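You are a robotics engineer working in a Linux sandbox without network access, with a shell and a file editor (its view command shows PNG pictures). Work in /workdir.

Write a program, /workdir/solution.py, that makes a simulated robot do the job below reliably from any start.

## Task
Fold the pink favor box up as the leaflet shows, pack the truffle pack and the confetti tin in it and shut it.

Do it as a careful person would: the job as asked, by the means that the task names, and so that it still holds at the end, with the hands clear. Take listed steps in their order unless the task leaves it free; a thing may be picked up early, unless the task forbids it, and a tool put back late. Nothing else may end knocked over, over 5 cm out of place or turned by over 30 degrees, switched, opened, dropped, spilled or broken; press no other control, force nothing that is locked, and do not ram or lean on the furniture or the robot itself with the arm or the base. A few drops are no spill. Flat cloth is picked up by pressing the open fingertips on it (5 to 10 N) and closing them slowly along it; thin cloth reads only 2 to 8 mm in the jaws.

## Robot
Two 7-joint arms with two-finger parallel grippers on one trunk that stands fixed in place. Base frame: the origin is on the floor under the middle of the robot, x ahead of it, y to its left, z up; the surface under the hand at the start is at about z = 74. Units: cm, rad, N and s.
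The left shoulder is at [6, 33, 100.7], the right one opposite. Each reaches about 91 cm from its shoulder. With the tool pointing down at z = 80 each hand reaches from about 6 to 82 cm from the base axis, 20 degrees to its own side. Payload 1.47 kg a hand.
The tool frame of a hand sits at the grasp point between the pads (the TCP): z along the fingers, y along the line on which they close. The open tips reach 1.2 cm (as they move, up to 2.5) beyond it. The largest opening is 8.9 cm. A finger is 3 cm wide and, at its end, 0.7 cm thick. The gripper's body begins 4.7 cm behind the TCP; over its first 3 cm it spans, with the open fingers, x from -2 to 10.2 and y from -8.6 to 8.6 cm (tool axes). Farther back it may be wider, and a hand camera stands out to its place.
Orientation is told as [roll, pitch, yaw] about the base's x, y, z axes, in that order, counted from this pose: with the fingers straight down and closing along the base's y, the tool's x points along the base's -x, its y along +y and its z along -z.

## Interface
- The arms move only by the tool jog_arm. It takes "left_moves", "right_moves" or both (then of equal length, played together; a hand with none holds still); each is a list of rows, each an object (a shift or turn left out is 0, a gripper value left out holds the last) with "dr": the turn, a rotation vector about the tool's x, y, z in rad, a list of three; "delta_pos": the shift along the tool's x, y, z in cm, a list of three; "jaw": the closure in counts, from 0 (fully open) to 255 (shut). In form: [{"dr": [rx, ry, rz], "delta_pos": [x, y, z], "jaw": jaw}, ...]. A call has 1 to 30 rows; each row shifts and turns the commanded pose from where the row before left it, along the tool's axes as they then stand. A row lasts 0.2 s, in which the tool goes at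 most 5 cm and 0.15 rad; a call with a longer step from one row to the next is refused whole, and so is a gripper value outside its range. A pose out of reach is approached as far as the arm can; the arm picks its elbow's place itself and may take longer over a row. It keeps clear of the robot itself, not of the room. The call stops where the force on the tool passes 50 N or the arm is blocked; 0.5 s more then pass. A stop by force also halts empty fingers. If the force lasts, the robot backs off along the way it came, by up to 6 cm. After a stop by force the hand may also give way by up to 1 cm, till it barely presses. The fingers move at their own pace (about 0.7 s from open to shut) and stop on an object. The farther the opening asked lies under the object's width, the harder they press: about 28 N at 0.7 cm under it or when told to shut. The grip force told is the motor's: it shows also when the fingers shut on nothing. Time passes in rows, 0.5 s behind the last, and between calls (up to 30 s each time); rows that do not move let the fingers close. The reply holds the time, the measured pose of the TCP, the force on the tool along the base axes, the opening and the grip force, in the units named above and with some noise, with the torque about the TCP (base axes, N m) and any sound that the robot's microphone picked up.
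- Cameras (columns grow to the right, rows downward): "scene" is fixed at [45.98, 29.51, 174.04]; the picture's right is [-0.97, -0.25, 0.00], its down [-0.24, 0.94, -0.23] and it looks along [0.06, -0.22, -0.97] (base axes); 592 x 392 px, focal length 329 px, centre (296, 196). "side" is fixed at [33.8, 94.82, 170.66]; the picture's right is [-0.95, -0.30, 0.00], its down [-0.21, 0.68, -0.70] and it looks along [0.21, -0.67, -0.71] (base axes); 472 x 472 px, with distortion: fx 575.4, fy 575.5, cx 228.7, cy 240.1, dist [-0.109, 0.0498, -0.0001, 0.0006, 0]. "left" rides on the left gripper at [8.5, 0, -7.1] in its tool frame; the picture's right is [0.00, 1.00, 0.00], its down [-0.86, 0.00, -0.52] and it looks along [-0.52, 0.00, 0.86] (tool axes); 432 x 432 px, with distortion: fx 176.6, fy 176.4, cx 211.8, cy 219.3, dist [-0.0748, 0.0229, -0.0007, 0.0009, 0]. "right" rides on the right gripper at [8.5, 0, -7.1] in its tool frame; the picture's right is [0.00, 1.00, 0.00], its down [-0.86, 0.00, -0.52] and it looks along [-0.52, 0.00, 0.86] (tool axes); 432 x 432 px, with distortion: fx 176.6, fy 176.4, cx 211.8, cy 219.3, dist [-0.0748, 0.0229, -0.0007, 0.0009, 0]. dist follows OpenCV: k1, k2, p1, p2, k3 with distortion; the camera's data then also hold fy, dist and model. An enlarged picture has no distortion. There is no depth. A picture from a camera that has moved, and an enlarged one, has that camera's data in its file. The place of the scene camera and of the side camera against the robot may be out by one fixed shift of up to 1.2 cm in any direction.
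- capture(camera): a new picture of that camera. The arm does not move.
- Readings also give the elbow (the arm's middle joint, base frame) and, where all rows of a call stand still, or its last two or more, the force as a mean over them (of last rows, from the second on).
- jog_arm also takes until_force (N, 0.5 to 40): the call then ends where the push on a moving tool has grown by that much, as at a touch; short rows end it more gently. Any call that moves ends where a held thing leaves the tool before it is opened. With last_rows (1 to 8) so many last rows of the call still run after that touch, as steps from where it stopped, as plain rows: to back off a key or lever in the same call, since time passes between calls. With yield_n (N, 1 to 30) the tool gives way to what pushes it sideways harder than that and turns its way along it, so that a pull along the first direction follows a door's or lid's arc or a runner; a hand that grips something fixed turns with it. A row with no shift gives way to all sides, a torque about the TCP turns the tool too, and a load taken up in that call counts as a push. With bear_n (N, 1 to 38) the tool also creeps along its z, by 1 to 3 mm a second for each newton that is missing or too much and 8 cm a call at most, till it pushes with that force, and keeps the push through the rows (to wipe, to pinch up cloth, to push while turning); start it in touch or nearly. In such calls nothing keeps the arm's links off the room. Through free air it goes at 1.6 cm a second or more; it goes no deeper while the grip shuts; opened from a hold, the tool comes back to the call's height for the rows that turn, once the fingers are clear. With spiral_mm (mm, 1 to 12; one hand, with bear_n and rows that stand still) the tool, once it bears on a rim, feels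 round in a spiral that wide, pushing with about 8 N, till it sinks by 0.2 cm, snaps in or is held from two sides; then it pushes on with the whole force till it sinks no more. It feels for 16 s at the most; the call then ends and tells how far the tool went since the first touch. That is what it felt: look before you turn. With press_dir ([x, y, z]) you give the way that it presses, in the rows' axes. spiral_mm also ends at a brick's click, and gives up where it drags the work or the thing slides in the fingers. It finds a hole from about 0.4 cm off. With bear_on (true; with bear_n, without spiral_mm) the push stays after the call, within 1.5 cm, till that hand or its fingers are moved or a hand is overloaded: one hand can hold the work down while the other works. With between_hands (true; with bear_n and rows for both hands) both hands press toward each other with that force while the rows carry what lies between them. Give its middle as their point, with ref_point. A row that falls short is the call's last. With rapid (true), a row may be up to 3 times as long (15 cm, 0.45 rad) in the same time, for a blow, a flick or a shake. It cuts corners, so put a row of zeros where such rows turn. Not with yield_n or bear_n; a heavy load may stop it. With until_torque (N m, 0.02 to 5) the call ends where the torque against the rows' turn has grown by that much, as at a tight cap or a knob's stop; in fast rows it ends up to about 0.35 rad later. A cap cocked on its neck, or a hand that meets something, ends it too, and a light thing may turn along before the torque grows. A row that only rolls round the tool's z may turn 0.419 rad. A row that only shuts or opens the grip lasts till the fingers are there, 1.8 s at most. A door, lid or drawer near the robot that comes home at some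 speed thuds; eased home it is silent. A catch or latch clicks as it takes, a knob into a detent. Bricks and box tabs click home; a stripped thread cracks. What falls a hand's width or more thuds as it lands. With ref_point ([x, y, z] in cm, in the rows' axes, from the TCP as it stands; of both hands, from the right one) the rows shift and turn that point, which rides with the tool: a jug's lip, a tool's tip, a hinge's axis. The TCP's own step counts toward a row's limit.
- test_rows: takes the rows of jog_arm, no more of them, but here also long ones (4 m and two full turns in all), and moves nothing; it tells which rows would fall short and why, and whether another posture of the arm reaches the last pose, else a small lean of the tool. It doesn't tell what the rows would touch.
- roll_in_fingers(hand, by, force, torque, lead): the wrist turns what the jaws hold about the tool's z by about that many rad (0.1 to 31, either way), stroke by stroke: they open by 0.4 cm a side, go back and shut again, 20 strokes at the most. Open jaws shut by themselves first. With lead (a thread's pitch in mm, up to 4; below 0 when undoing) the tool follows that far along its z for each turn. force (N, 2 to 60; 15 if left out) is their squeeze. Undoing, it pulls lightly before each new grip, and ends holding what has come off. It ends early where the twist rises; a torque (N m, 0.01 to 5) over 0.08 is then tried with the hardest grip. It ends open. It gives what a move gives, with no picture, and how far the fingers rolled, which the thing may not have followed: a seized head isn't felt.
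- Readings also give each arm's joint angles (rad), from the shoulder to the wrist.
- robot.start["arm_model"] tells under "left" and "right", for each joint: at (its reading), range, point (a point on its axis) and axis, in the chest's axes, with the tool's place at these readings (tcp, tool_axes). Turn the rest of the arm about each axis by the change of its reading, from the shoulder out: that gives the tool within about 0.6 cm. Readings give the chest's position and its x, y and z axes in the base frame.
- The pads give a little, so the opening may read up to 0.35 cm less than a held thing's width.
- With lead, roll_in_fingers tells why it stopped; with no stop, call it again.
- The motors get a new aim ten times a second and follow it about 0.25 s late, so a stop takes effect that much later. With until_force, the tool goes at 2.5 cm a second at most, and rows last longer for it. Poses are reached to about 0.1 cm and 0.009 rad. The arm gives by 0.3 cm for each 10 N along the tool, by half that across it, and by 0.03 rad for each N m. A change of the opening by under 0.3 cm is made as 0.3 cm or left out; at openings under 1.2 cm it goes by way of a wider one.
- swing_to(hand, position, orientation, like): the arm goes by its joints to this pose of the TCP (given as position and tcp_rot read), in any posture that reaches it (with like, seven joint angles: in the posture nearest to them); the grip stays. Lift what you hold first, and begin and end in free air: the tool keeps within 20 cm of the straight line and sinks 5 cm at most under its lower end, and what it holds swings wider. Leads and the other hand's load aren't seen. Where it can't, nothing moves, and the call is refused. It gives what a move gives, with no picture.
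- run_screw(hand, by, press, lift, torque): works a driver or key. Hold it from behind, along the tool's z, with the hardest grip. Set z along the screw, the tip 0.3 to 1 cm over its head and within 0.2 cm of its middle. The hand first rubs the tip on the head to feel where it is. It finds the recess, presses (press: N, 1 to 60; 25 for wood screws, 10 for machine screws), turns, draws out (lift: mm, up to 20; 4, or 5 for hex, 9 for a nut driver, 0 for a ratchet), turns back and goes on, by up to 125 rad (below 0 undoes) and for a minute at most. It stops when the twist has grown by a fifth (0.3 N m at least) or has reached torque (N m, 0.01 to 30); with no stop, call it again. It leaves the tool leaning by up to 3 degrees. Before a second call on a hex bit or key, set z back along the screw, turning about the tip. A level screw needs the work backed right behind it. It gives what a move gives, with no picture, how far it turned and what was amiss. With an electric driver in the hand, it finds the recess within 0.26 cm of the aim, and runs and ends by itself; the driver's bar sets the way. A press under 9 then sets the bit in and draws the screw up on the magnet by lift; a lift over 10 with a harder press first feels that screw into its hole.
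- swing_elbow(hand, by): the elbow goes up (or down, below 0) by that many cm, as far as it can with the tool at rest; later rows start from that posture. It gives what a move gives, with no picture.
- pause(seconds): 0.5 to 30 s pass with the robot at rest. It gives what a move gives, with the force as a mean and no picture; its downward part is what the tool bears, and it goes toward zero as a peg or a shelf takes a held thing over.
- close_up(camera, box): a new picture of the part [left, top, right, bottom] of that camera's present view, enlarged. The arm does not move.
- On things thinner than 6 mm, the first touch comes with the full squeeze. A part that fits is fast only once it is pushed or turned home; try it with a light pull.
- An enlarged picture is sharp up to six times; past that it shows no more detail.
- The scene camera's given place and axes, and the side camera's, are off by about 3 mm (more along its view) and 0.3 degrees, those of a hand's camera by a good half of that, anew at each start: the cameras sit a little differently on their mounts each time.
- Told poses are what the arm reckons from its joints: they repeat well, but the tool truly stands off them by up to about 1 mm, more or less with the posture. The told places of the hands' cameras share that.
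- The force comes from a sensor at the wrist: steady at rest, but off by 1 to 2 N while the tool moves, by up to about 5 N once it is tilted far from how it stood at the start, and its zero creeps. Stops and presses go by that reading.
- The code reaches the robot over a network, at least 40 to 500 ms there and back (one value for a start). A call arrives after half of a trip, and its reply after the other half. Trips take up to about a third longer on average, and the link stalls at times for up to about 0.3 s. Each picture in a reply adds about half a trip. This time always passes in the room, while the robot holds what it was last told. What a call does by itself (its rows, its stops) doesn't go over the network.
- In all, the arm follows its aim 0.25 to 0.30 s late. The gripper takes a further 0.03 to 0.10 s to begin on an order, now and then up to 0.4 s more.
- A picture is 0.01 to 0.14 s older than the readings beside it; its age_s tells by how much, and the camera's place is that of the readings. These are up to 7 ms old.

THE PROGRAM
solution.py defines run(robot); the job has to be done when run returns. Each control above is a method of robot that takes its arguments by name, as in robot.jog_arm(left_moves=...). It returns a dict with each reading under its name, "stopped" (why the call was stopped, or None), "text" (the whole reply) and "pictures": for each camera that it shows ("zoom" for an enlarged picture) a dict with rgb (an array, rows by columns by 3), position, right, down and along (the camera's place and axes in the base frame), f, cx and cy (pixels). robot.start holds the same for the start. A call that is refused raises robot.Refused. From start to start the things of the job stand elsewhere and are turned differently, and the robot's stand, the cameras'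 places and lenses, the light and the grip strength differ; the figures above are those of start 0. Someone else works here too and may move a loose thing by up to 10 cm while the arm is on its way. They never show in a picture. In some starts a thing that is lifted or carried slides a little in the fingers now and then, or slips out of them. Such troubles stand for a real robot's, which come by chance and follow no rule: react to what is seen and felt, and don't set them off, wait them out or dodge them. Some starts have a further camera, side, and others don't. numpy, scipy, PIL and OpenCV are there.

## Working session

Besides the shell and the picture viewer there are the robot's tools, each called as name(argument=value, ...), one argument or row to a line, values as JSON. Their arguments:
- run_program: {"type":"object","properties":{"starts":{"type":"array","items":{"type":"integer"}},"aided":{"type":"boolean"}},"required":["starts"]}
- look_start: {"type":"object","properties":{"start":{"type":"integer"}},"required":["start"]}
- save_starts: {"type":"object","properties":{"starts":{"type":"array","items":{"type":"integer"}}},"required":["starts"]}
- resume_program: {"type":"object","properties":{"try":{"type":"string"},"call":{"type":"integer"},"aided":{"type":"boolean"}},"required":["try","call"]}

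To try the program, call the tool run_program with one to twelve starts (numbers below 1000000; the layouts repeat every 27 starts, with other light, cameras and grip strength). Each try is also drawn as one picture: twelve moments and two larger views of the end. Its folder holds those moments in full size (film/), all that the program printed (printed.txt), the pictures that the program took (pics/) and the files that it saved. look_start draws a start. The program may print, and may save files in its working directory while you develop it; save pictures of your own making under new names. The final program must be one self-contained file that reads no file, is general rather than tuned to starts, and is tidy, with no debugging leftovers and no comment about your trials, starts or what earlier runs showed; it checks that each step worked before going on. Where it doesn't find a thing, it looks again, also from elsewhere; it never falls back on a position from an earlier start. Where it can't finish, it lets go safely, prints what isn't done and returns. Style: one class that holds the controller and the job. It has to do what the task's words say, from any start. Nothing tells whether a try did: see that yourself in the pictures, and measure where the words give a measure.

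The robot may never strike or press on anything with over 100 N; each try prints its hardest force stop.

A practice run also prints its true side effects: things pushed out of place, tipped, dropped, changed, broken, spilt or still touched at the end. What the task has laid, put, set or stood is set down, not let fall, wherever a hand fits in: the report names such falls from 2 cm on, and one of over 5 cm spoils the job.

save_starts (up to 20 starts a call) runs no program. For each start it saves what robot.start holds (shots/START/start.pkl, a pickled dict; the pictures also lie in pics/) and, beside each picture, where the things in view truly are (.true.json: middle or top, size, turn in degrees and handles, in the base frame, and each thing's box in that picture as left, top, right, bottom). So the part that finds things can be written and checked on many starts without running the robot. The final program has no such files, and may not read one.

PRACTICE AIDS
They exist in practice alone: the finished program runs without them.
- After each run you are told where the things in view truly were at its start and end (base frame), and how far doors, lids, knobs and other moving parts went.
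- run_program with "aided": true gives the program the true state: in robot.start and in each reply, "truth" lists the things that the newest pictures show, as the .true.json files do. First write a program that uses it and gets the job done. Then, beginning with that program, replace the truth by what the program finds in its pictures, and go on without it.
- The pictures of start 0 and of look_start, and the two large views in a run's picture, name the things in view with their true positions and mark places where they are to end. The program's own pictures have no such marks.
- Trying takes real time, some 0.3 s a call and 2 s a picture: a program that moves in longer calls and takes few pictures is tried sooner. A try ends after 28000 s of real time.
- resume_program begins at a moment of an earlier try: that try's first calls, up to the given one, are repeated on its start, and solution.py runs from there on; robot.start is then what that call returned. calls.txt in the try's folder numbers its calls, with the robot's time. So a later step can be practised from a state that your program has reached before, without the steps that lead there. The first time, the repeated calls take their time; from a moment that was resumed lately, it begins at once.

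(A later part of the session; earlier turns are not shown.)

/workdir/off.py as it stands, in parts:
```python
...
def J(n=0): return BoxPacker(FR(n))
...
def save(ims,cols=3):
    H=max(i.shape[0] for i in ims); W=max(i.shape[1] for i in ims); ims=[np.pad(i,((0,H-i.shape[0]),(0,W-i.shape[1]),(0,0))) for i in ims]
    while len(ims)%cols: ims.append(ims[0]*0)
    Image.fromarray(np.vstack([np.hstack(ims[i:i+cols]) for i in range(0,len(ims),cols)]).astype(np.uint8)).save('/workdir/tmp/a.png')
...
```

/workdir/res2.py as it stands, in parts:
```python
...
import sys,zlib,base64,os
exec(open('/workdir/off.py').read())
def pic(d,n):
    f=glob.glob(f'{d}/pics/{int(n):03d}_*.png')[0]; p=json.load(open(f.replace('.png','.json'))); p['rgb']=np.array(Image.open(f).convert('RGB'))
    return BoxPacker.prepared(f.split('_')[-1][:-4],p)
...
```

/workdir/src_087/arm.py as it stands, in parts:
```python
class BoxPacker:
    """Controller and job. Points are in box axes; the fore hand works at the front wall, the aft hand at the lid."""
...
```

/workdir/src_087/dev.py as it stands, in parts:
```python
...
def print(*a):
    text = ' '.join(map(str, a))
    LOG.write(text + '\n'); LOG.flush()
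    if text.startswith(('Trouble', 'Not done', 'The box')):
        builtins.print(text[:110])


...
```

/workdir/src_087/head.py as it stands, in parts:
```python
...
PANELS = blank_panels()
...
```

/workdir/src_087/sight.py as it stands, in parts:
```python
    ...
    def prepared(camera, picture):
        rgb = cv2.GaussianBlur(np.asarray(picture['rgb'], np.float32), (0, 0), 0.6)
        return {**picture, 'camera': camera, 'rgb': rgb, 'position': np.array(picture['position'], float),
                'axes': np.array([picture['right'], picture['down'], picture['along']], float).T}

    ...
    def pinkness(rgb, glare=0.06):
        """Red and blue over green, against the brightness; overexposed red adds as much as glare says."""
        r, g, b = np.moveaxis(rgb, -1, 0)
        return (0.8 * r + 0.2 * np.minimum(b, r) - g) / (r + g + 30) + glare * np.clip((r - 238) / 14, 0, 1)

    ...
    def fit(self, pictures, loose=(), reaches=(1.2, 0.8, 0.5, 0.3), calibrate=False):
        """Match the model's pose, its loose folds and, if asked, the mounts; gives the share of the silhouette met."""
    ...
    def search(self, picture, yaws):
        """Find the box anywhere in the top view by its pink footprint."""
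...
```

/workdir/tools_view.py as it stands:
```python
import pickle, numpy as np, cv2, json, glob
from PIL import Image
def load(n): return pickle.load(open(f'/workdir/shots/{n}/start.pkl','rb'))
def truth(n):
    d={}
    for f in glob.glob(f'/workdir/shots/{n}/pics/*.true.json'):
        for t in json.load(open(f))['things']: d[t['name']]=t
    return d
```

```bash
cd /workdir && cat src/job.py
```

```text
    # Moving the items

    def room(self, clearance, waypoint):
        """How far the gripper's low parts keep from the other things on the table."""
        position, rotation, width = waypoint
        points = position + (HULL + HULL_SPREAD * width / 2 + tip_reach(width) * UP) @ rotation.T
        column, row = cells(points[points[:, 2] < self.table + TALL]).T
        return ndimage.map_coordinates(clearance, [row, column], order=0, mode='nearest').min(initial=10.0)

    def overlap(self, waypoint):
        """How far the box's edges reach into the space that the fingers take on their way to a waypoint."""
        position, rotation, width = waypoint
        x, y, z = ((self.surface() - position) @ rotation).T
        depth = np.minimum(tip_reach(width) - z, 4.5)
        return np.minimum(width / 2 + 1 + 0.7 * depth - np.abs(y), 2.4 - np.abs(x))[depth > 0.6].max(initial=0.0)

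    def within_reach(self, hand, waypoint):
        position, rotation, _ = waypoint
        wrist = self.wrist(hand, position, rotation)[:2]
        return np.linalg.norm(wrist) < REACH and unit(wrist) @ unit(rotation[:2, 0]) > -0.8

    def grip(self, middle, yaw, grasp, height, width):
        """Waypoint for a grasp of an item that lies at this base-frame place and height, the camera toward its yaw."""
        along, lean = grasp
        camera = self.azimuth(yaw)
        point = self.local(np.array([*middle, self.table + height])) + along * heading(camera)
        depth = max(0.9 - 0.01 * abs(lean), 0.25 + 1.6 * abs(np.sin(np.radians(lean))))
        return self.place(point + depth * UP, stance(camera, camera + 180, lean), width)

    def best_grasp(self, hand, name):
        """The camera's azimuth, and the offset and lean, that leave the gripper room and are least awkward."""
        (middle, yaw), clearance, options = self.items[name], self.clearance(), []
        grasps = [(0.0, lean) for lean in (0, 15, 30, 42)]
        if name == TRUFFLE:
            grasps += [(-way * 3.5, way * lean) for way in (1, -1) for lean in (-15, 0, 15, 30, 42)]
        for camera in yaw + np.array((0, 180) if name == TRUFFLE else (0, -45, 45, -90, 90)):
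            for grasp in grasps:
                waypoint = self.grip(middle, camera, grasp, self.ground(middle), ITEMS[name][1] + 1.4)
                awkward = 0.7 * abs(np.sign(grasp[0])) + 0.008 * abs(grasp[1] - 12) - 0.05 * heading(camera)[0]
                if self.within_reach(hand, waypoint):
                    room = min(self.room(clearance, waypoint), 1.8 - self.overlap(waypoint))
                    options.append((room - awkward, camera, grasp))
        if not options or max(options)[0] < -1.5:
            raise RuntimeError(f'the {name} cannot be reached')
        return max(options)[1:]

    def take(self, hand, name, camera, grasp):
        middle, width = self.items[name][0], ITEMS[name][1]
        height = self.ground(middle)
        self.travel(hand, self.grip(middle, camera, grasp, height, width + 1.4))
        self.move({hand: self.grip(middle, camera, grasp, height + 3.0, width + 1.4)}, step=2.5)
        self.wait(0.5)
        picture = self.picture(hand)
        seen, now, _ = self.spot(picture, name, height)
        *aside, above = picture['position'] - (*middle, self.table + height)
        if seen and np.linalg.norm(now - middle) > 0.6 + 1.5 * np.linalg.norm(aside) / above:
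            self.items[name][0] = now
            raise RuntimeError(f'the {name} has moved')
        if self.move({hand: self.grip(middle, camera, grasp, height, width + 1.4)}, step=0.4, until_force=4):
            raise RuntimeError(f'the fingers met something beside the {name}')
        for squeeze in (0.25, 0.6):
            self.move({hand: self.shifted(hand, width=width - squeeze)}, step=0.3)
            self.wait(0.5)
            if self.holds(hand, name, 3.5):
                return
        raise RuntimeError(f'the {name} is not in the fingers')

    def holds(self, hand, name, force=1.5):
        return self.reading[hand + '_grip_force'] > force and abs(self.opening(hand) - ITEMS[name][1]) < 0.7

    def carry(self, hand, name, camera, grasp, middle, yaw):
        """Take the held item to a place, no higher than need be, and set it down unless something stands there."""
        width, start, height = self.width[hand], self.items[name][0], self.ground(middle)
        yaw = camera + (yaw - camera + 180) % 360 - 180
        way = list(zip(np.linspace(start, middle, 12), np.linspace(camera, yaw, 12)))
        clearance = self.clearance()
        rooms = [self.room(clearance, self.grip(*place, grasp, 1.0, width)) for place in way]
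        others = [np.c_[self.items[other][0][None], self.table + 2] for other in self.items if other != name]
        points = np.concatenate([self.surface(), *others])
        beside = np.min([np.linalg.norm(points[:, :2] - place, axis=1) for place, _ in way], 0) < 9
        lift = points[beside, 2].max(initial=self.table) - self.table + 1.2
        lift = max(lift, TALL * (min(rooms) < min(rooms[0], 1) - 0.2))
        try:
            self.move({hand: self.grip(start, camera, grasp, lift, width)}, step=1.0, carrying=True)
            self.move({hand: [self.grip(*place, grasp, lift, width) for place in way]}, step=2.5, carrying=True)
        finally:
            self.items[name][0] = self.world(self.aimed_tip(hand))[:2]
        if not self.holds(hand, name):
            raise RuntimeError(f'the {name} has slipped')
        self.items[name] = [np.array(middle), yaw]
        self.move({hand: self.grip(middle, yaw, grasp, height - 0.5, width)}, step=0.4, carrying=True, until_force=3)
        if self.aimed_tip(hand)[2] > height + 4:
            return False
        self.move({hand: self.shifted(hand, width=ITEMS[name][1] + 1.0)}, step=0.3)
        self.wait(0.5)
        self.move({hand: self.shifted(hand, 2.5 * UP)}, step=1.0)
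        self.rise(hand)
        return True

    def bring(self, hand, name, camera, grasp, middle, yaw):
        """Take an item and set it down at a place; if that is blocked, put it back."""
        self.take(hand, name, camera, grasp)
        start = self.items[name][0]
        if not self.carry(hand, name, camera, grasp, middle, yaw):
            self.carry(hand, name, self.items[name][1], grasp, start, camera)
            raise RuntimeError(f'the place for the {name} is blocked')

    def park(self, name, *zones):
        """Put an item on the nearest free spot that lies outside the first of these zones that leaves one."""
        hand = self.find(name)
        camera, grasp = self.best_grasp(hand, name)
        clearance, length = self.clearance(), ITEMS[name][0] - ITEMS[name][1]
        others = np.any([~self.bare, *(self.patch(other, 5.0) for other in self.items if other != name)], 0)
        for zone in zones:
            space = ndimage.minimum_filter1d(spaced(others | zone), int(length * MAP_SCALE) + 1, axis=0)
            spots = MAP_CORNER + np.argwhere(space[::4, ::4] > ITEMS[name][1] / 2 + 1.2) * 4 / MAP_SCALE
            for spot in spots[np.argsort(np.linalg.norm(spots - self.items[name][0], axis=1))]:
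                waypoints = [self.grip(spot, 0.0, way, 0.0, ITEMS[name][1] + 1.4) for way in (grasp, (0.0, 15))]
                if all(self.within_reach(hand, w) and self.room(clearance, w) > 1.8 for w in waypoints):
                    return self.bring(hand, name, camera, grasp, spot, 0.0)
        raise RuntimeError(f'there is no room for the {name}')

    # Laying the blank out

    def best_pose(self):
        """Square to the robot, in reach, with room for the hands; the near side wholly on the table or well off it."""
        yaw = 90 - 90 * self.mirror
        x = self.edge + 16.6 if self.edge + 16.6 < FARTHEST else min(self.edge + 9.8, FARTHEST)
        clearance = self.clearance()

        def cost(y):
            air = self.zone((x, y, yaw), [rectangle(-7, 11, -33.5, 45)])
            beyond = y + (32.5 if self.mirror > 0 else 22.5) - self.end
            return abs(y) + 10 * max(-clearance[air].min(), 0) + 10 * max(beyond, 0)
        return np.array([x, min(np.arange(-15.0, 15.1), key=cost), yaw])

    def lack(self):
        """The shift and turn that would bring the blank to its best pose."""
        lack = self.best_pose() - self.box
        return np.array([*lack[:2], (lack[2] + 180) % 360 - 180])

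    @staticmethod
    def zone(pose, outlines):
        return painted([cells(outline @ box_axes(pose[2]).T + (*pose[:2], 0)) for outline in outlines]) > 0

    def lay_out(self):
        """Bring the blank to its best pose, and the items out of its way and the hands'."""
        flat = [outline for _, outline, _ in PANELS.values()]
        self.survey()
        for _ in range(10):
            lack = self.lack()
            there = np.all(np.abs(lack) < (0.7, 1.2, 2.5))
            sweep = spaced(np.any([self.zone(self.box + t * lack, flat) for t in np.linspace(0, 1.1, 9)], 0)) < 1.5
            work = spaced(self.zone(self.box + lack, [*flat, rectangle(-1, 1, 29, 33)])) < 3.5
            for name in ITEMS:
                if (self.patch(name) & (work if there else sweep)).any():
                    self.park(name, sweep | (spaced(work) < 1), sweep)
            if there:
                return self.calibrate()
            self.locate(self.nearer_hand())
            self.drag(lack * min(1.15, 11 / np.linalg.norm(lack * (1, 1, 0.25))))
            self.stand_by(self.fore)
            self.chart(self.locate(self.aft))
        raise RuntimeError('the blank would not slide into place')

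    def drag(self, by):
        """Slide and turn the blank under the fingertips of both hands."""
        spots = {self.fore: (np.array([-1.0, -9.0, 0]), stance(-60, -140, 15)),
                 self.aft: (np.array([-1.0, 17.0, 0]), stance(60, 140, 15))}
        for hand, (spot, attitude) in spots.items():
            self.travel(hand, self.place(spot, attitude))
        self.move({hand: self.place(spot + 1.6 * UP, attitude) for hand, (spot, attitude) in spots.items()})
        wishes = {hand: self.force(hand) + 8 * UP for hand in spots}
        self.move({hand: self.place(spot + 0.3 * UP, attitude) for hand, (spot, attitude) in spots.items()}, step=0.4)
        self.steer(wishes)
        spots = {hand: (self.aimed_tip(hand), attitude) for hand, (_, attitude) in spots.items()}
        paths, start = {hand: [] for hand in spots}, self.box
        for t in np.linspace(0, 1, 7)[1:]:
            self.set_frame(start + t * by)
            for hand, (spot, attitude) in spots.items():
                paths[hand].append(self.place(spot, attitude))
        self.move(paths, step=1.0)
        self.move({hand: self.shifted(hand, 0.8 * UP) for hand in spots}, step=0.3)
        self.move({hand: self.shifted(hand, (TRAVEL - 1) * UP) for hand in spots})
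        self.set_frame(start + 0.85 * by)

    def calibrate(self):
        """Learn how the hands' cameras sit from views of the flat blank with the wrists turned different ways."""
        pictures = []
        for hand, other in ((self.aft, self.fore), (self.fore, self.aft)):
            self.stand_by(other)
            pictures += [self.look(hand, (0, 4), 30, camera, 0.0) for camera in (-70, 0, 70)]
        if self.fit(pictures, calibrate=True) < 0.55:
            raise RuntimeError('the blank has moved')

    # Folding

    def hold(self, hand, spot, toward, lean=50, force=25, height=0.0):
        """Press the shut fingertips on a spot, the hand leant out of the way."""
        attitude = stance(toward + 180, toward, lean)
        spot = np.array([*spot, height])
        self.travel(hand, self.place(spot + 5 * heading(toward), attitude))
        self.move({hand: self.place(spot + 9 * UP + 2.5 * heading(toward), attitude)})
        if self.move({hand: self.place(spot + (1.4 + 1.6 * np.sin(np.radians(lean))) * UP, attitude)}, until_force=9):
            raise RuntimeError('something is in the way of the fingers')
        free = self.force(hand)
        if not self.move({hand: self.place(spot - 0.5 * UP, attitude)}, step=0.25, until_force=3):
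            raise RuntimeError('the fingers found nothing to press on')
        self.touch[hand] = self.shifted(hand, 0.3 * UP)
        self.steer({hand: free + force * UP}, give=0.05)

    def unhold(self, hand):
        self.move({hand: self.touch.pop(hand)}, step=0.3)
        self.move({hand: self.shifted(hand, 0.6 * UP)}, step=0.3)
        self.rise(hand)

    def hook(self, hand, hinge, azimuth, length, camera, curl, narrow=False):
        """Carry a flat panel's edge up by friction on a pad; once it stays off the table, take it again from below.

        Where the pad feels no edge, the panel may stand ajar already: the finger then sweeps up from under it.
        Ends at 26 degrees, and gives the makers of further waypoints: by place, and along the arc."""
        out = heading(azimuth)
        overhangs = self.world(hinge + length * out)[0] < self.edge - 1.0
        low, width, lean = (-0.15, 4.3, 8) if narrow else (-0.9, OPEN, 12) if overhangs else (-0.15, OPEN, 2.5)
        directions = np.array([out] if overhangs else [out, UP])

        def at(radius, height, tilt=0.0):
            attitude = turn('x', -tilt) @ stance(camera, azimuth, lean)
            return self.place(hinge + radius * out + height * UP, attitude, width, out)

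        def arc(degrees, inward=0.0, tilt=0.0):
            radius, a = start @ out - curl * min(degrees / 26, 1.0) - inward, np.radians(degrees)
            return at(radius * np.cos(a), start[2] * np.cos(a) + radius * np.sin(a), tilt)
        self.travel(hand, at(length + 0.8, 0))
        raised = False
        for _ in range(4):
            self.move({hand: at(length + 0.8, 0.8)})
            free = self.force(hand)
            self.move({hand: [at(length + 0.8, low), at(length - 0.15, low)]}, step=0.25)
            push = (4.8 if raised else 8.0) * out + 2.5 * UP
            self.steer({hand: directions @ (free + push)}, directions, tolerance=1.0, give=0.035)
            start = self.aimed_tip(hand, out) - hinge
            self.move({hand: arc(30 / length)}, step=0.12)
            self.move({hand: [arc(a) for a in np.linspace(30 / length, 26, 5)[1:]]}, step=0.6)
            held = (self.force(hand) - free) @ out > 1.5
            if held and raised:
                return at, arc
            raised = raised or held
            self.move({hand: at(length + 0.8, length * 0.4)}, step=1.0)
        start = (length - 0.5) * out + 0.45 * UP
        self.move({hand: [at(length + 0.8, 0.45), *(arc(a) for a in np.linspace(0, 26, 7))]}, step=0.5)
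        return at, arc

    def crease(self, hand, name):
        """Bend a panel past upright and let it spring back, each time farther, till it rests at the least angle.

        An edge that jams on the very tip of the lifting finger is let go and taken anew. To press, the shut fingers
        come in low, so that the edge meets the flat of their rib, not the step at its end."""
        _, outline, azimuth = PANELS[name]
< truncated lines 261-349 >
...ars if ear not in self.bent or self.folds[ear] < 45]
                if not todo:
                    break
                if attempt == 2:
                    raise RuntimeError('an ear does not stay in')
                for ear in todo:
                    self.fold_ear(hand, ears[ear], end, min(self.folds[ear], 15 if ear in self.bent else -10))
                    self.folds[ear] = 82.0
                    self.bent.add(ear)
            self.unhold(holder)

    def right_side(self, hand, side):
        """Nudge a side a little past upright, so that it comes to rest as straight as it can."""
        def at(x, height):
            return self.place((side * x, -2.5, height), stance(-90, 90 - 90 * side, 2.5), 4.0, heading(90 - 90 * side))
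        self.travel(hand, at(10.6, 4.6))
        self.move({hand: at(10.6, 4.6)})
        self.move({hand: at(8.45, 4.6)}, step=0.4)
        self.wait(4)
        self.move({hand: at(10.4, 4.6)}, step=0.5)

    def roll_front(self, hand):
        """Push the front wall upright, lay the inner wall over it and pinch the two together.

        An inner wall that hangs over already is taken between the open fingers at once."""
        inward = heading(90)

        def span(y, height, width, lean, finger=-inward):
            return self.place((0, y, height), stance(0, -90, lean), width, finger)

        def poke(pivot, radius, angle, lean):
            _, y, z = pivot + radius * ray(180 - angle) + BOARD * ray(270 - angle) + 0.62 * ray(180 + lean)
            return span(y, z, 0.0, lean)
        if self.folds['rim'] + self.folds['inner'] < 60:
            self.travel(hand, span(-20, 0, 0.0, 45))
            self.move({hand: [span(-20, 7, 0.0, 45), span(-17, 3.2, 0.0, 45)]})
            self.move({hand: [poke((0, -6.67, BOARD), 4.8, a, 55) for a in np.linspace(24, 87, 7)]}, step=0.8)
            over = [poke((0, -6.6, 5.9), 4.0, 98, 40)]
            over += [poke((0, -6.5, 5.95), 4.1, *angles) for angles in ((115, 35), (135, 25), (150, 15), (163, 4))]
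            over += [span(-2.7, 7.1, 6.5, 3, inward), span(-2.7, 7.0, 6.5, 27, inward)]
        else:
            self.travel(hand, span(-17, 0, OPEN, 45))
            self.move({hand: [span(-17, 7, OPEN, 45), span(-13, 4, OPEN, 45)]})
            over = [span(-10.2, 2.6, OPEN, 45), span(-8.2, 3.4, OPEN, 42), span(-6.95, 4.2, 7.0, 35)]
        self.move({hand: over}, step=0.6, twist=0.07)
        self.move({hand: [span(*s) for s in ((-6.95, 4.5, 4.8, 27), (-6.95, 3.6, 4.2, 20), (-6.95, 3.3, 3.7, 12),
                                             (-6.9, 2.4, 2.9, 4), (-6.9, 0.95, 2.7, 0))]}, step=0.5, twist=0.07)
        self.move({hand: self.place((0, -5.9, 1.05), stance(0))}, step=0.6)
        for _ in range(5):
            self.move({hand: self.shifted(hand, (0, -0.15, 0.12))}, step=0.15)
            if self.opening(hand) < 1.2:
                break
        self.move({hand: self.place((0, -6.3, 1.5), stance(0), 3.0)}, step=0.6)
        self.move({hand: self.place((0, -6.3, 9.0), stance(0), 3.0)}, step=2)

    def fold_front(self):
        fore, aft = self.fore, self.aft
        self.stand_by(fore)
        self.hold(aft, (0, 4.5), 90, lean=58)
        for attempt in range(4):
            self.locate(fore, [*SIDES, 'front', 'inner'], above=(0, -3))
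            if self.folds['front'] > 15:
                break
            if attempt == 3:
                raise RuntimeError('the front wall does not lift')
            at, arc = self.hook(fore, np.array([0, -6.67, 0]), -90, 11.78, 0, 0.7)
            self.move({fore: [arc(a) for a in np.linspace(26, 50, 6)[1:]]}, step=0.8)
            self.move({fore: [at(5.0, 8.8), at(2.5, 9.3), at(0.8, 9.3)]}, step=0.8)
            self.move({fore: [at(5.0, 9.0), at(10.5, 7)]}, step=2)
            self.folds.update(front=25.0, rim=15.0, inner=15.0)
        for side in (1, -1):
            self.right_side(fore, side)
        self.roll_front(fore)
        self.folds.update({name: 90.0 for name in PANELS if 'front' in name or name in (*SIDES, 'rim', 'inner')})
        self.locate(fore, ['front'], above=(0, -3))
        if self.folds['front'] < 75:
            self.folds.update(rim=35.0, inner=50.0)
            raise RuntimeError('the front wall has sprung back')
        self.folds['front'] = 90.0
        self.unhold(aft)

    def lock_front(self):
        """Press on the front wall's top till the tabs click into their slots, and pinch it again where they don't."""
        self.stand_by(self.aft)
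        for x, force in ((0.0, 20), (4.7, 25), (-4.7, 25)):
            self.locate(self.fore)
            self.hold(self.fore, (x, -6.9), -90, lean=25, force=force, height=5.9)
            self.unhold(self.fore)
            if self.clicks >= 2:
                return
        self.rock_tray(0)
        raise RuntimeError('the tabs have not clicked')

    def rock_tray(self, degrees):
        """Pinch the front wall and rock the tray about the back crease, so that the lid comes to rest off the table."""
        def wall(tilt, width=0.0):
            spin = turn('x', -tilt)
            return self.place(BACK_CREASE + spin @ ((0, -6.33, 2.9) - BACK_CREASE), spin @ stance(0, 180, 20), width)
        self.travel(self.fore, wall(0, 3.0))
        if self.move({self.fore: wall(0, 3.0)}, step=0.5, until_force=5):
            raise RuntimeError('the fingers missed the front wall')
        self.move({self.fore: wall(0)}, step=0.6)
        if self.opening(self.fore) < 0.3:
            raise RuntimeError('the fingers missed the front wall')
        self.move({self.fore: [wall(degrees * t) for t in 1 - np.abs(np.linspace(-1, 1, 15))]}, step=1.0)
        self.folds['back'] = max(self.folds['back'], degrees / 3)

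    def fold_back(self):
        """Raise the back wall with the lid, then lay them down again for the wings and the flap to be bent."""
        fore, aft = self.fore, self.aft

        def chain(angle, side, radius=20.8):
            return self.place(BACK_CREASE + radius * ray(angle) + side * 0.7 * ray(angle + 90),
                              stance(0, 90, 35 if side < 0 else 20))
        self.rock_tray(42)
        self.travel(aft, self.place((0, 33, 0), stance(0, 90, 35)))
        self.move({aft: [self.place((0, 32, 1.2), stance(0, 90, 35)), chain(5, -1)]}, step=2)
        self.move({aft: [chain(a, -1) for a in np.linspace(5, 94, 12)[1:]]}, step=1.5)
        self.move({aft: [chain(a, -1) for a in np.linspace(94, 40, 8)[1:]]}, step=2.5)
        self.move({aft: [chain(40, -1, 27), chain(68, 1, 27), chain(68, 1)]})
        self.move({aft: [chain(a, 1) for a in np.linspace(68, 0, 10)[1:]]}, step=1.5)
        self.folds['back'] = 0.0
        self.bent.add('back')
        self.touch[aft] = self.shifted(aft, 0.3 * UP)
        self.let_go(fore)

    def fold_lid(self):
        self.stand_by(self.aft)
        self.folds['base'] = 0.0
        self.locate(self.fore, ['back'], above=(0, 8))
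        if 'back' not in self.bent:
            self.fold_back()
        self.hold(self.fore, (0, 16.5), -90, lean=35)
        self.folds.update(base=max(self.folds['back'], 8.0), back=0.0)
        self.let_go(self.aft)
        self.locate(self.aft, ['base', 'flap', *WINGS], above=(0, 17))
        for name in ('flap', *WINGS):
            self.crease(self.aft, name)
        self.stand_by(self.aft)
        self.unhold(self.fore)
        self.folds.update(base=0.0, back=self.folds['base'])
        self.locate(self.fore, ['back'], above=(0, 8))
        self.rock_tray(42)
        self.let_go(self.fore)

    # Packing and shutting

    def in_tray(self, name):
        return np.all(np.abs(self.local(np.array([*self.items[name][0], 0]))[:2]) < (8.0, 6.3))

    def pack(self, name):
        """Set an item on its seat; one that ends too near the front wall is rocked toward the back.

        An item that can only be taken by its end or from aslant is first put where it can be taken squarely."""
        hand = self.find(name)
        if not self.in_tray(name):
            along, lean = self.best_grasp(hand, name)[1]
            if along or lean > 15:
                self.park(name, spaced(self.zone(self.box, [rectangle(-9, 9, -7, 28)])) < 7)
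            self.locate(hand, ['back'], above=(0, 6))
            hand = self.find(name)
            yaw = self.box[2] + 90 * self.mirror - 90 - (name == TIN) * (90 if hand == 'left' else -90)
            self.bring(hand, name, *self.best_grasp(hand, name), self.world(SEATS[name])[:2], yaw)
        for attempt in range(3):
            seen, *self.items[name] = self.spot(self.locate(hand, ['back'], above=(0, 2)), name, FLOOR)
            if not (seen and self.in_tray(name)):
                raise RuntimeError(f'the {name} is not in the box')
            middle, yaw = self.items[name]
            if attempt == 2 or self.local(footprint(name, yaw) + (*middle, 0))[:, 1].min() > FRONT_LIMITS[name]:
                return
            hand = self.fore
            self.stand_by(self.aft)
            self.rock_tray(42)
            self.let_go(hand)

    def push_lid(self):
        """Push the lid over with the aft hand while the fore hand backs the front wall and then tucks the flap in.

        A lid that is bent already is first pushed at its crease, or its wings would come down on the back ears; it also
        yields more to the hand on the flap."""
        fore, aft = self.fore, self.aft

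        def knee(wall):
            return BACK_CREASE + 5.69 * ray(wall)

        def lid(wall, top, along=10.0, lean=35, sink=0.0):
            return self.against(knee(wall) + along * ray(wall + top), ray(wall + top - 90), stance(0, 90, lean), -sink)

        def flap(top, bend, along=3.4, gap=0.0):
            return self.against(knee(90) + 12.32 * ray(90 + top) + along * ray(90 + top + bend), ray(top + bend),
                                stance(0, -90, 45), gap)

        def stop(gap, height=3.6):
            return self.against(np.array([0, -6.67, height]), ray(180), stance(0, -90, 58), gap)
        self.stand_by(aft)
        self.locate(fore, ['back', 'lid'], above=(0, 8))
        self.travel(fore, stop(3))
        self.move({fore: stop(2)})
        self.move({fore: stop(0)}, step=0.5)
        self.travel(aft, self.place((0, 30, 0), stance(0, 90, 35)))
        self.move({aft: [self.place((0, 28, 1.2), stance(0, 90, 35)), lid(6, 0)]}, step=2)
        if self.folds['lid'] < 25:
            tuck = 120
            rising = [lid(a, 0) for a in np.linspace(6, 88, 10)[1:]]
            bending = [lid(90, 10), lid(90, 20, 8.5, 40), lid(90, 30, 6.5, 40), lid(90, 42, 5, 40), lid(90, 50, 5, 37)]
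        else:
            tuck = 136
            rising = [lid(a, 40, 0.5) for a in np.linspace(33, 90, 8)]
            bending = [lid(90, 52, 2.0), lid(90, 56, 3.5)]
        self.move({aft: rising}, step=1.5)
        self.move({aft: [*bending, lid(90, 58, 5)]}, step=0.8)
        self.move({fore: stop(1)}, step=0.3)
        self.move({fore: [stop(6), stop(6, 13), flap(58, 55, gap=1.0)]}, step=2)
        self.move({fore: [flap(58, 75), flap(58, 95), flap(58, tuck)]}, step=0.5)
        for top, bend, along in ((63, tuck, 3.4), (68, tuck - 1, 3.4), (74, tuck - 2, 2.2)):
            self.move({fore: flap(top, bend, along), aft: lid(90, top, 5, 35, 0.1)}, step=0.3)
        self.move({fore: self.shifted(fore, (0, -2.5, 1))}, step=0.5)
        self.move({fore: self.shifted(fore, (0, -6, 5))})
        self.move({aft: [lid(90, top, 5, 30, 0.15) for top in (84, 90)]}, step=0.3)
        self.move({aft: self.shifted(aft, (0, 0.5, 1.5))}, step=0.3)
        self.folds.update(back=50.0, lid=45.0)
        self.stand_by(fore)

    def is_shut(self, hand):
        pictures = [self.look(hand, (-13, y), 29, lean=35) for y in (5, -3)]
        former = self.box, dict(self.folds)
        self.folds.update({name: 90.0 for name in PANELS}, base=0.0, back=85.0, lid=95.0, flap=85.0)
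        self.fit(pictures, reaches=(2.0, 1.2, 0.8))
        for name in ('back', 'lid'):
            self.gauge(pictures[0], name)
        if self.fit(pictures, ['back', 'lid']) > 0.55 and self.folds['back'] + self.folds['lid'] > 168:
            return True
        self.set_frame(former[0])
        self.folds = former[1]
        return False

    def shut(self):
        if self.folds['lid'] < 25 or not self.is_shut(self.aft):
            self.push_lid()
            if not self.is_shut(self.aft):
                raise RuntimeError('the lid has not stayed shut')
        self.stand_by(self.aft)

    # The job

    def let_go(self, hand):
        """Set down or loosen what the hand has, draw it back along its fingers and take it up."""
        if hand in self.touch:
            return self.unhold(hand)
        if any(self.holds(hand, name) for name in ITEMS):
            self.move({hand: self.shifted(hand, -self.aimed_tip(hand)[2] * UP)}, step=0.4, until_force=3)
        if self.reading[hand + '_grip_force'] > 1.5 and self.opening(hand) > 0.2:
            self.move({hand: self.shifted(hand, width=min(self.opening(hand) + 1.6, OPEN))}, step=0.6)
        if self.aimed_tip(hand)[2] < TRAVEL - 1:
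            self.move({hand: self.shifted(hand, -5 * self.aim[hand][1][:, 2] @ self.axes)}, step=1.0)
            self.rise(hand)

    def unwind(self, hand):
        """Where an arm gets no farther at its joints' limits, turn its last joint back as the hand goes up."""
        angles = np.array(self.reading[hand + '_joint angles'])
        back = Rot.from_rotvec(-0.15 * angles[-1] * self.linkage(hand, angles)[3][-1]).as_matrix()
        position, rotation, width = self.shifted(hand, 3 * UP)
        self.move({hand: (position, back @ rotation, width)}, step=1.0)

    def retreat(self, hand):
        for _ in range(4):
            if self.attempt(self.let_go, hand):
                return self.attempt(self.stand_by, hand)
            self.attempt(self.unwind, hand)

    def attempt(self, action, *arguments):
        try:
            action(*arguments)
            return True
        except (RuntimeError, ValueError, IndexError, self.robot.Refused) as trouble:
            print('Trouble:', trouble)
            return False

    def steps(self):
        return [('laying the blank out', self.lay_out), ('the sides', self.fold_sides), ('the ears', self.fold_ears),
                ('the front wall', self.fold_front), ('its tabs', self.lock_front),
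                ('the back wall, wings and flap', self.fold_lid),
                *((f'packing the {name}', partial(self.pack, name)) for name in ITEMS), ('shutting', self.shut)]

    def run(self):
        steps = self.steps()
        for index, (_, step) in enumerate(steps):
            for _ in range(6):
                if self.attempt(step):
                    break
                for hand in sorted(HANDS, key=self.touch.__contains__):
                    self.retreat(hand)
            else:
                print('Not done:', '; '.join(text for text, _ in steps[index:]))
                return
        print('The box is folded, packed and shut.')
```

```bash
cd /workdir && sed -n 258,352p src/job.py
```

```text
        An edge that jams on the very tip of the lifting finger is let go and taken anew. To press, the shut fingers
        come in low, so that the edge meets the flat of their rib, not the step at its end."""
        _, outline, azimuth = PANELS[name]
        out, camera = heading(azimuth), 0 if name == 'flap' else 90
        length = np.ptp(outline @ out)
        least, peak, farthest, dwell, along, tilt, outward = CREASES[name]
        hinge = (outline[0] @ out) * out + (0, along, 0)
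        radius = length - 1.6
        loose = [name, *(panel for panel in PANELS if PANELS[panel][0] == name)]
        check = partial(self.locate, hand, loose, above=(0, 2 if name in SIDES else 17))

        def slant(degrees):
            return heading(degrees)[0] * out + heading(degrees)[1] * UP

        def attitude(lean):
            return turn('x', -tilt) @ stance(camera, azimuth, lean)

        def behind(point):
            return self.place(hinge + point, attitude(3 if name in SIDES else min(outward, 12)), 3.0, out)

        def above(reach, height):
            return self.place(hinge + reach * out + height * UP, attitude(0))

        def press(degrees):
            return self.against(hinge + BOARD * UP + radius * slant(degrees), slant(degrees - 90),
                                attitude(np.interp(degrees, (70, 160), (0, outward))))
        for _ in range(5):
            rest = self.folds[name]
            if rest >= least:
                return
            if rest < 55:
                middle = hinge - (0, 0.9 * (name in WINGS), 0)
                at, arc = self.hook(hand, middle, azimuth, length, camera, 0.1, narrow=name not in SIDES)
                self.move({hand: [arc(26 + 6 * i, 0.11 * i, 0.08 * i * tilt) for i in range(1, 6)]}, step=0.8)
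                if np.linalg.norm(self.force(hand)) > 12:
                    self.move({hand: at(length + 0.8, 0.7 * length)}, step=0.5)
                    check()
                    continue
                self.move({hand: [behind(radius * slant(a) + BOARD * (out + UP)) for a in (70, 100, 70)]}, step=0.8)
                self.move({hand: [behind((0.7 * length + 0.9) * out + (length + z) * UP) for z in (0, 2.5)]}, step=1.5)
                rest = 48 if name in SIDES else 42
            else:
                self.travel(hand, above(length, 0))
            reach, height, _ = length * heading(rest)
            self.move({hand: [above(reach + 1.9, z) for z in (length + 2.5, max(height - 2.5, 1.1))]}, step=1.5)
            if self.move({hand: [press(a) for a in np.linspace(rest + 15, peak, 10)]}, step=0.8, until_force=35):
                raise RuntimeError(f'the {name} does not give')
            self.insist(hand, press(peak))
            self.wait(dwell)
            self.move({hand: [press(a) for a in np.linspace(peak, 70, 6)[1:]] + [above(3.0, length)]}, step=1.5)
            self.folds[name] = 0.58 * peak
            check()
            peak = min(peak + np.clip((least + 3 - self.folds[name]) / 0.6, 0, 12), farthest)
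        if self.folds[name] < least - 5:
            raise RuntimeError(f'the {name} does not stay up')

    def fold_sides(self):
        self.stand_by(self.fore)
        self.locate(self.aft, SIDES)
        if max(self.folds.values()) < 15 and np.any(np.abs(self.lack()) > (1.5, 3.0, 6.0)):
            self.lay_out()
        self.hold(self.fore, (0, -5), -90)
        self.locate(self.aft, SIDES)
        for name in SIDES:
            self.crease(self.aft, name)
        self.stand_by(self.aft)
        self.unhold(self.fore)

    def fold_ear(self, hand, side, end, rest):
        """Take an ear loosely between the pads from above and turn it round its crease."""
        hinge = np.array([side * 8.9, end * 6.35, 2.8])

        def at(degrees, width=1.0, lift=0.0):
            degrees *= side * end
            return self.place(hinge + 4.6 * heading(90 * end + degrees) + lift * UP,
                              stance(degrees - 90 * end * side), width)
        rest = max(rest, -35)
        self.travel(hand, at(rest, 5.5, 5))
        self.move({hand: [at(rest, 5.5, 5), at(rest, 5.5)]}, step=2)
        self.move({hand: at(rest)}, step=0.6)
        self.move({hand: [at(a) for a in np.linspace(rest, 148, 23)[1:]]})
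        self.wait(3)
        self.move({hand: [*(at(a) for a in np.linspace(148, 80, 12)[1:]), at(80, 2.5), at(80, 2.5, 9)]})

    def fold_ears(self):
        for hand, holder, name, end in ((self.aft, self.fore, 'back', 1), (self.fore, self.aft, 'front', -1)):
            ears = {f'far {name} ear': 1, f'near {name} ear': -1}
            self.stand_by(hand)
            self.hold(holder, (3, -15 * end), -90 * end, lean=35, force=12)
            for attempt in range(3):
                self.locate(hand, [*SIDES, *ears], above=(0, 2 * end))
                todo = [ear for ear in ears if ear not in self.bent or self.folds[ear] < 45]
                if not todo:
                    break
                if attempt == 2:
```

```bash
cd /workdir && cat > /tmp/t2.py <<'E'
exec(open('/workdir/off.py').read())
def pic(d,n):
    f=glob.glob(f'{d}/pics/{int(n):03d}_*.png')[0]; p=json.load(open(f.replace('.png','.json'))); p['rgb']=np.array(Image.open(f).convert('RGB'))
    return BoxPacker.prepared(f.split('_')[-1][:-4],p)
d='/workdir/runs/088_start125'; j=J(17); P=[pic(d,k) for k in (95,98,102,107,110,114)]
j.search(P[1],np.arange(-8,9,4.0)); j.fit([P[1]],reaches=(2.5,2.0,1.2,.8,.5)); print('calib',j.fit(P,calibrate=True),j.box)
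print(list(PANELS))
ims=[]
for n in (230,241,351,374,386):
    p=pic(d,n); rgb=p['rgb']; c=int(p['cx'])
    pink=j.pinkness(rgb,0.0); ref=np.median(pink[-45:-5,c-60:c+60]); print(n,'ref',ref, np.median(rgb[-45:-5,c-60:c+60].reshape(-1,3),0))
    pink-=0.015+max(ref,0)
    s=np.clip(pink/0.03,-1.0*(rgb[...,0]<245),1)*(rgb.max(-1)>45)
    ims.append(np.clip(rgb,0,255).astype(np.uint8)); ims.append(np.repeat(((s+1)*127)[...,None],3,-1).astype(np.uint8))
save(ims,4)
E
python3 /tmp/t2.py; ls runs/088_start125/pics | grep png | tr '\n' ' '
```

```text
calib 0.827199001871491 [56.81 -3.03 -0.26]
['base', 'front', 'rim', 'inner', 'back', 'lid', 'flap', 'far side', 'far wing', 'far front ear', 'far back ear', 'near side', 'near wing', 'near front ear', 'near back ear']
230 ref 0.013777044 [254.8  241.7  226.39]
241 ref 0.021455798 [254.75 236.97 222.28]
351 ref -0.0022617793 [254.8  253.49 238.97]
374 ref -0.0027176624 [254.8  253.89 239.32]
386 ref 0.0039729327 [254.8  248.32 233.83]
000_left.png 000_right.png 000_scene.png 000_side.png 004_scene.png 009_right.png 013_right.png 019_left.png 022_left.png 028_left.png 046_right.png 067_left.png 072_right.png 091_left.png 095_left.png 098_left.png 102_left.png 107_right.png 110_right.png 114_right.png 118_left.png 131_left.png 174_left.png 189_left.png 230_left.png 241_left.png 253_left.png 324_left.png 338_left.png 351_left.png 374_left.png 386_left.png 402_left.png 415_left.png 427_left.png 445_left.png 457_left.png 470_left.png 487_left.png 499_left.png 512_left.png 528_left.png 541_left.png 553_left.png 570_left.png 583_left.png 595_left.png 
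```

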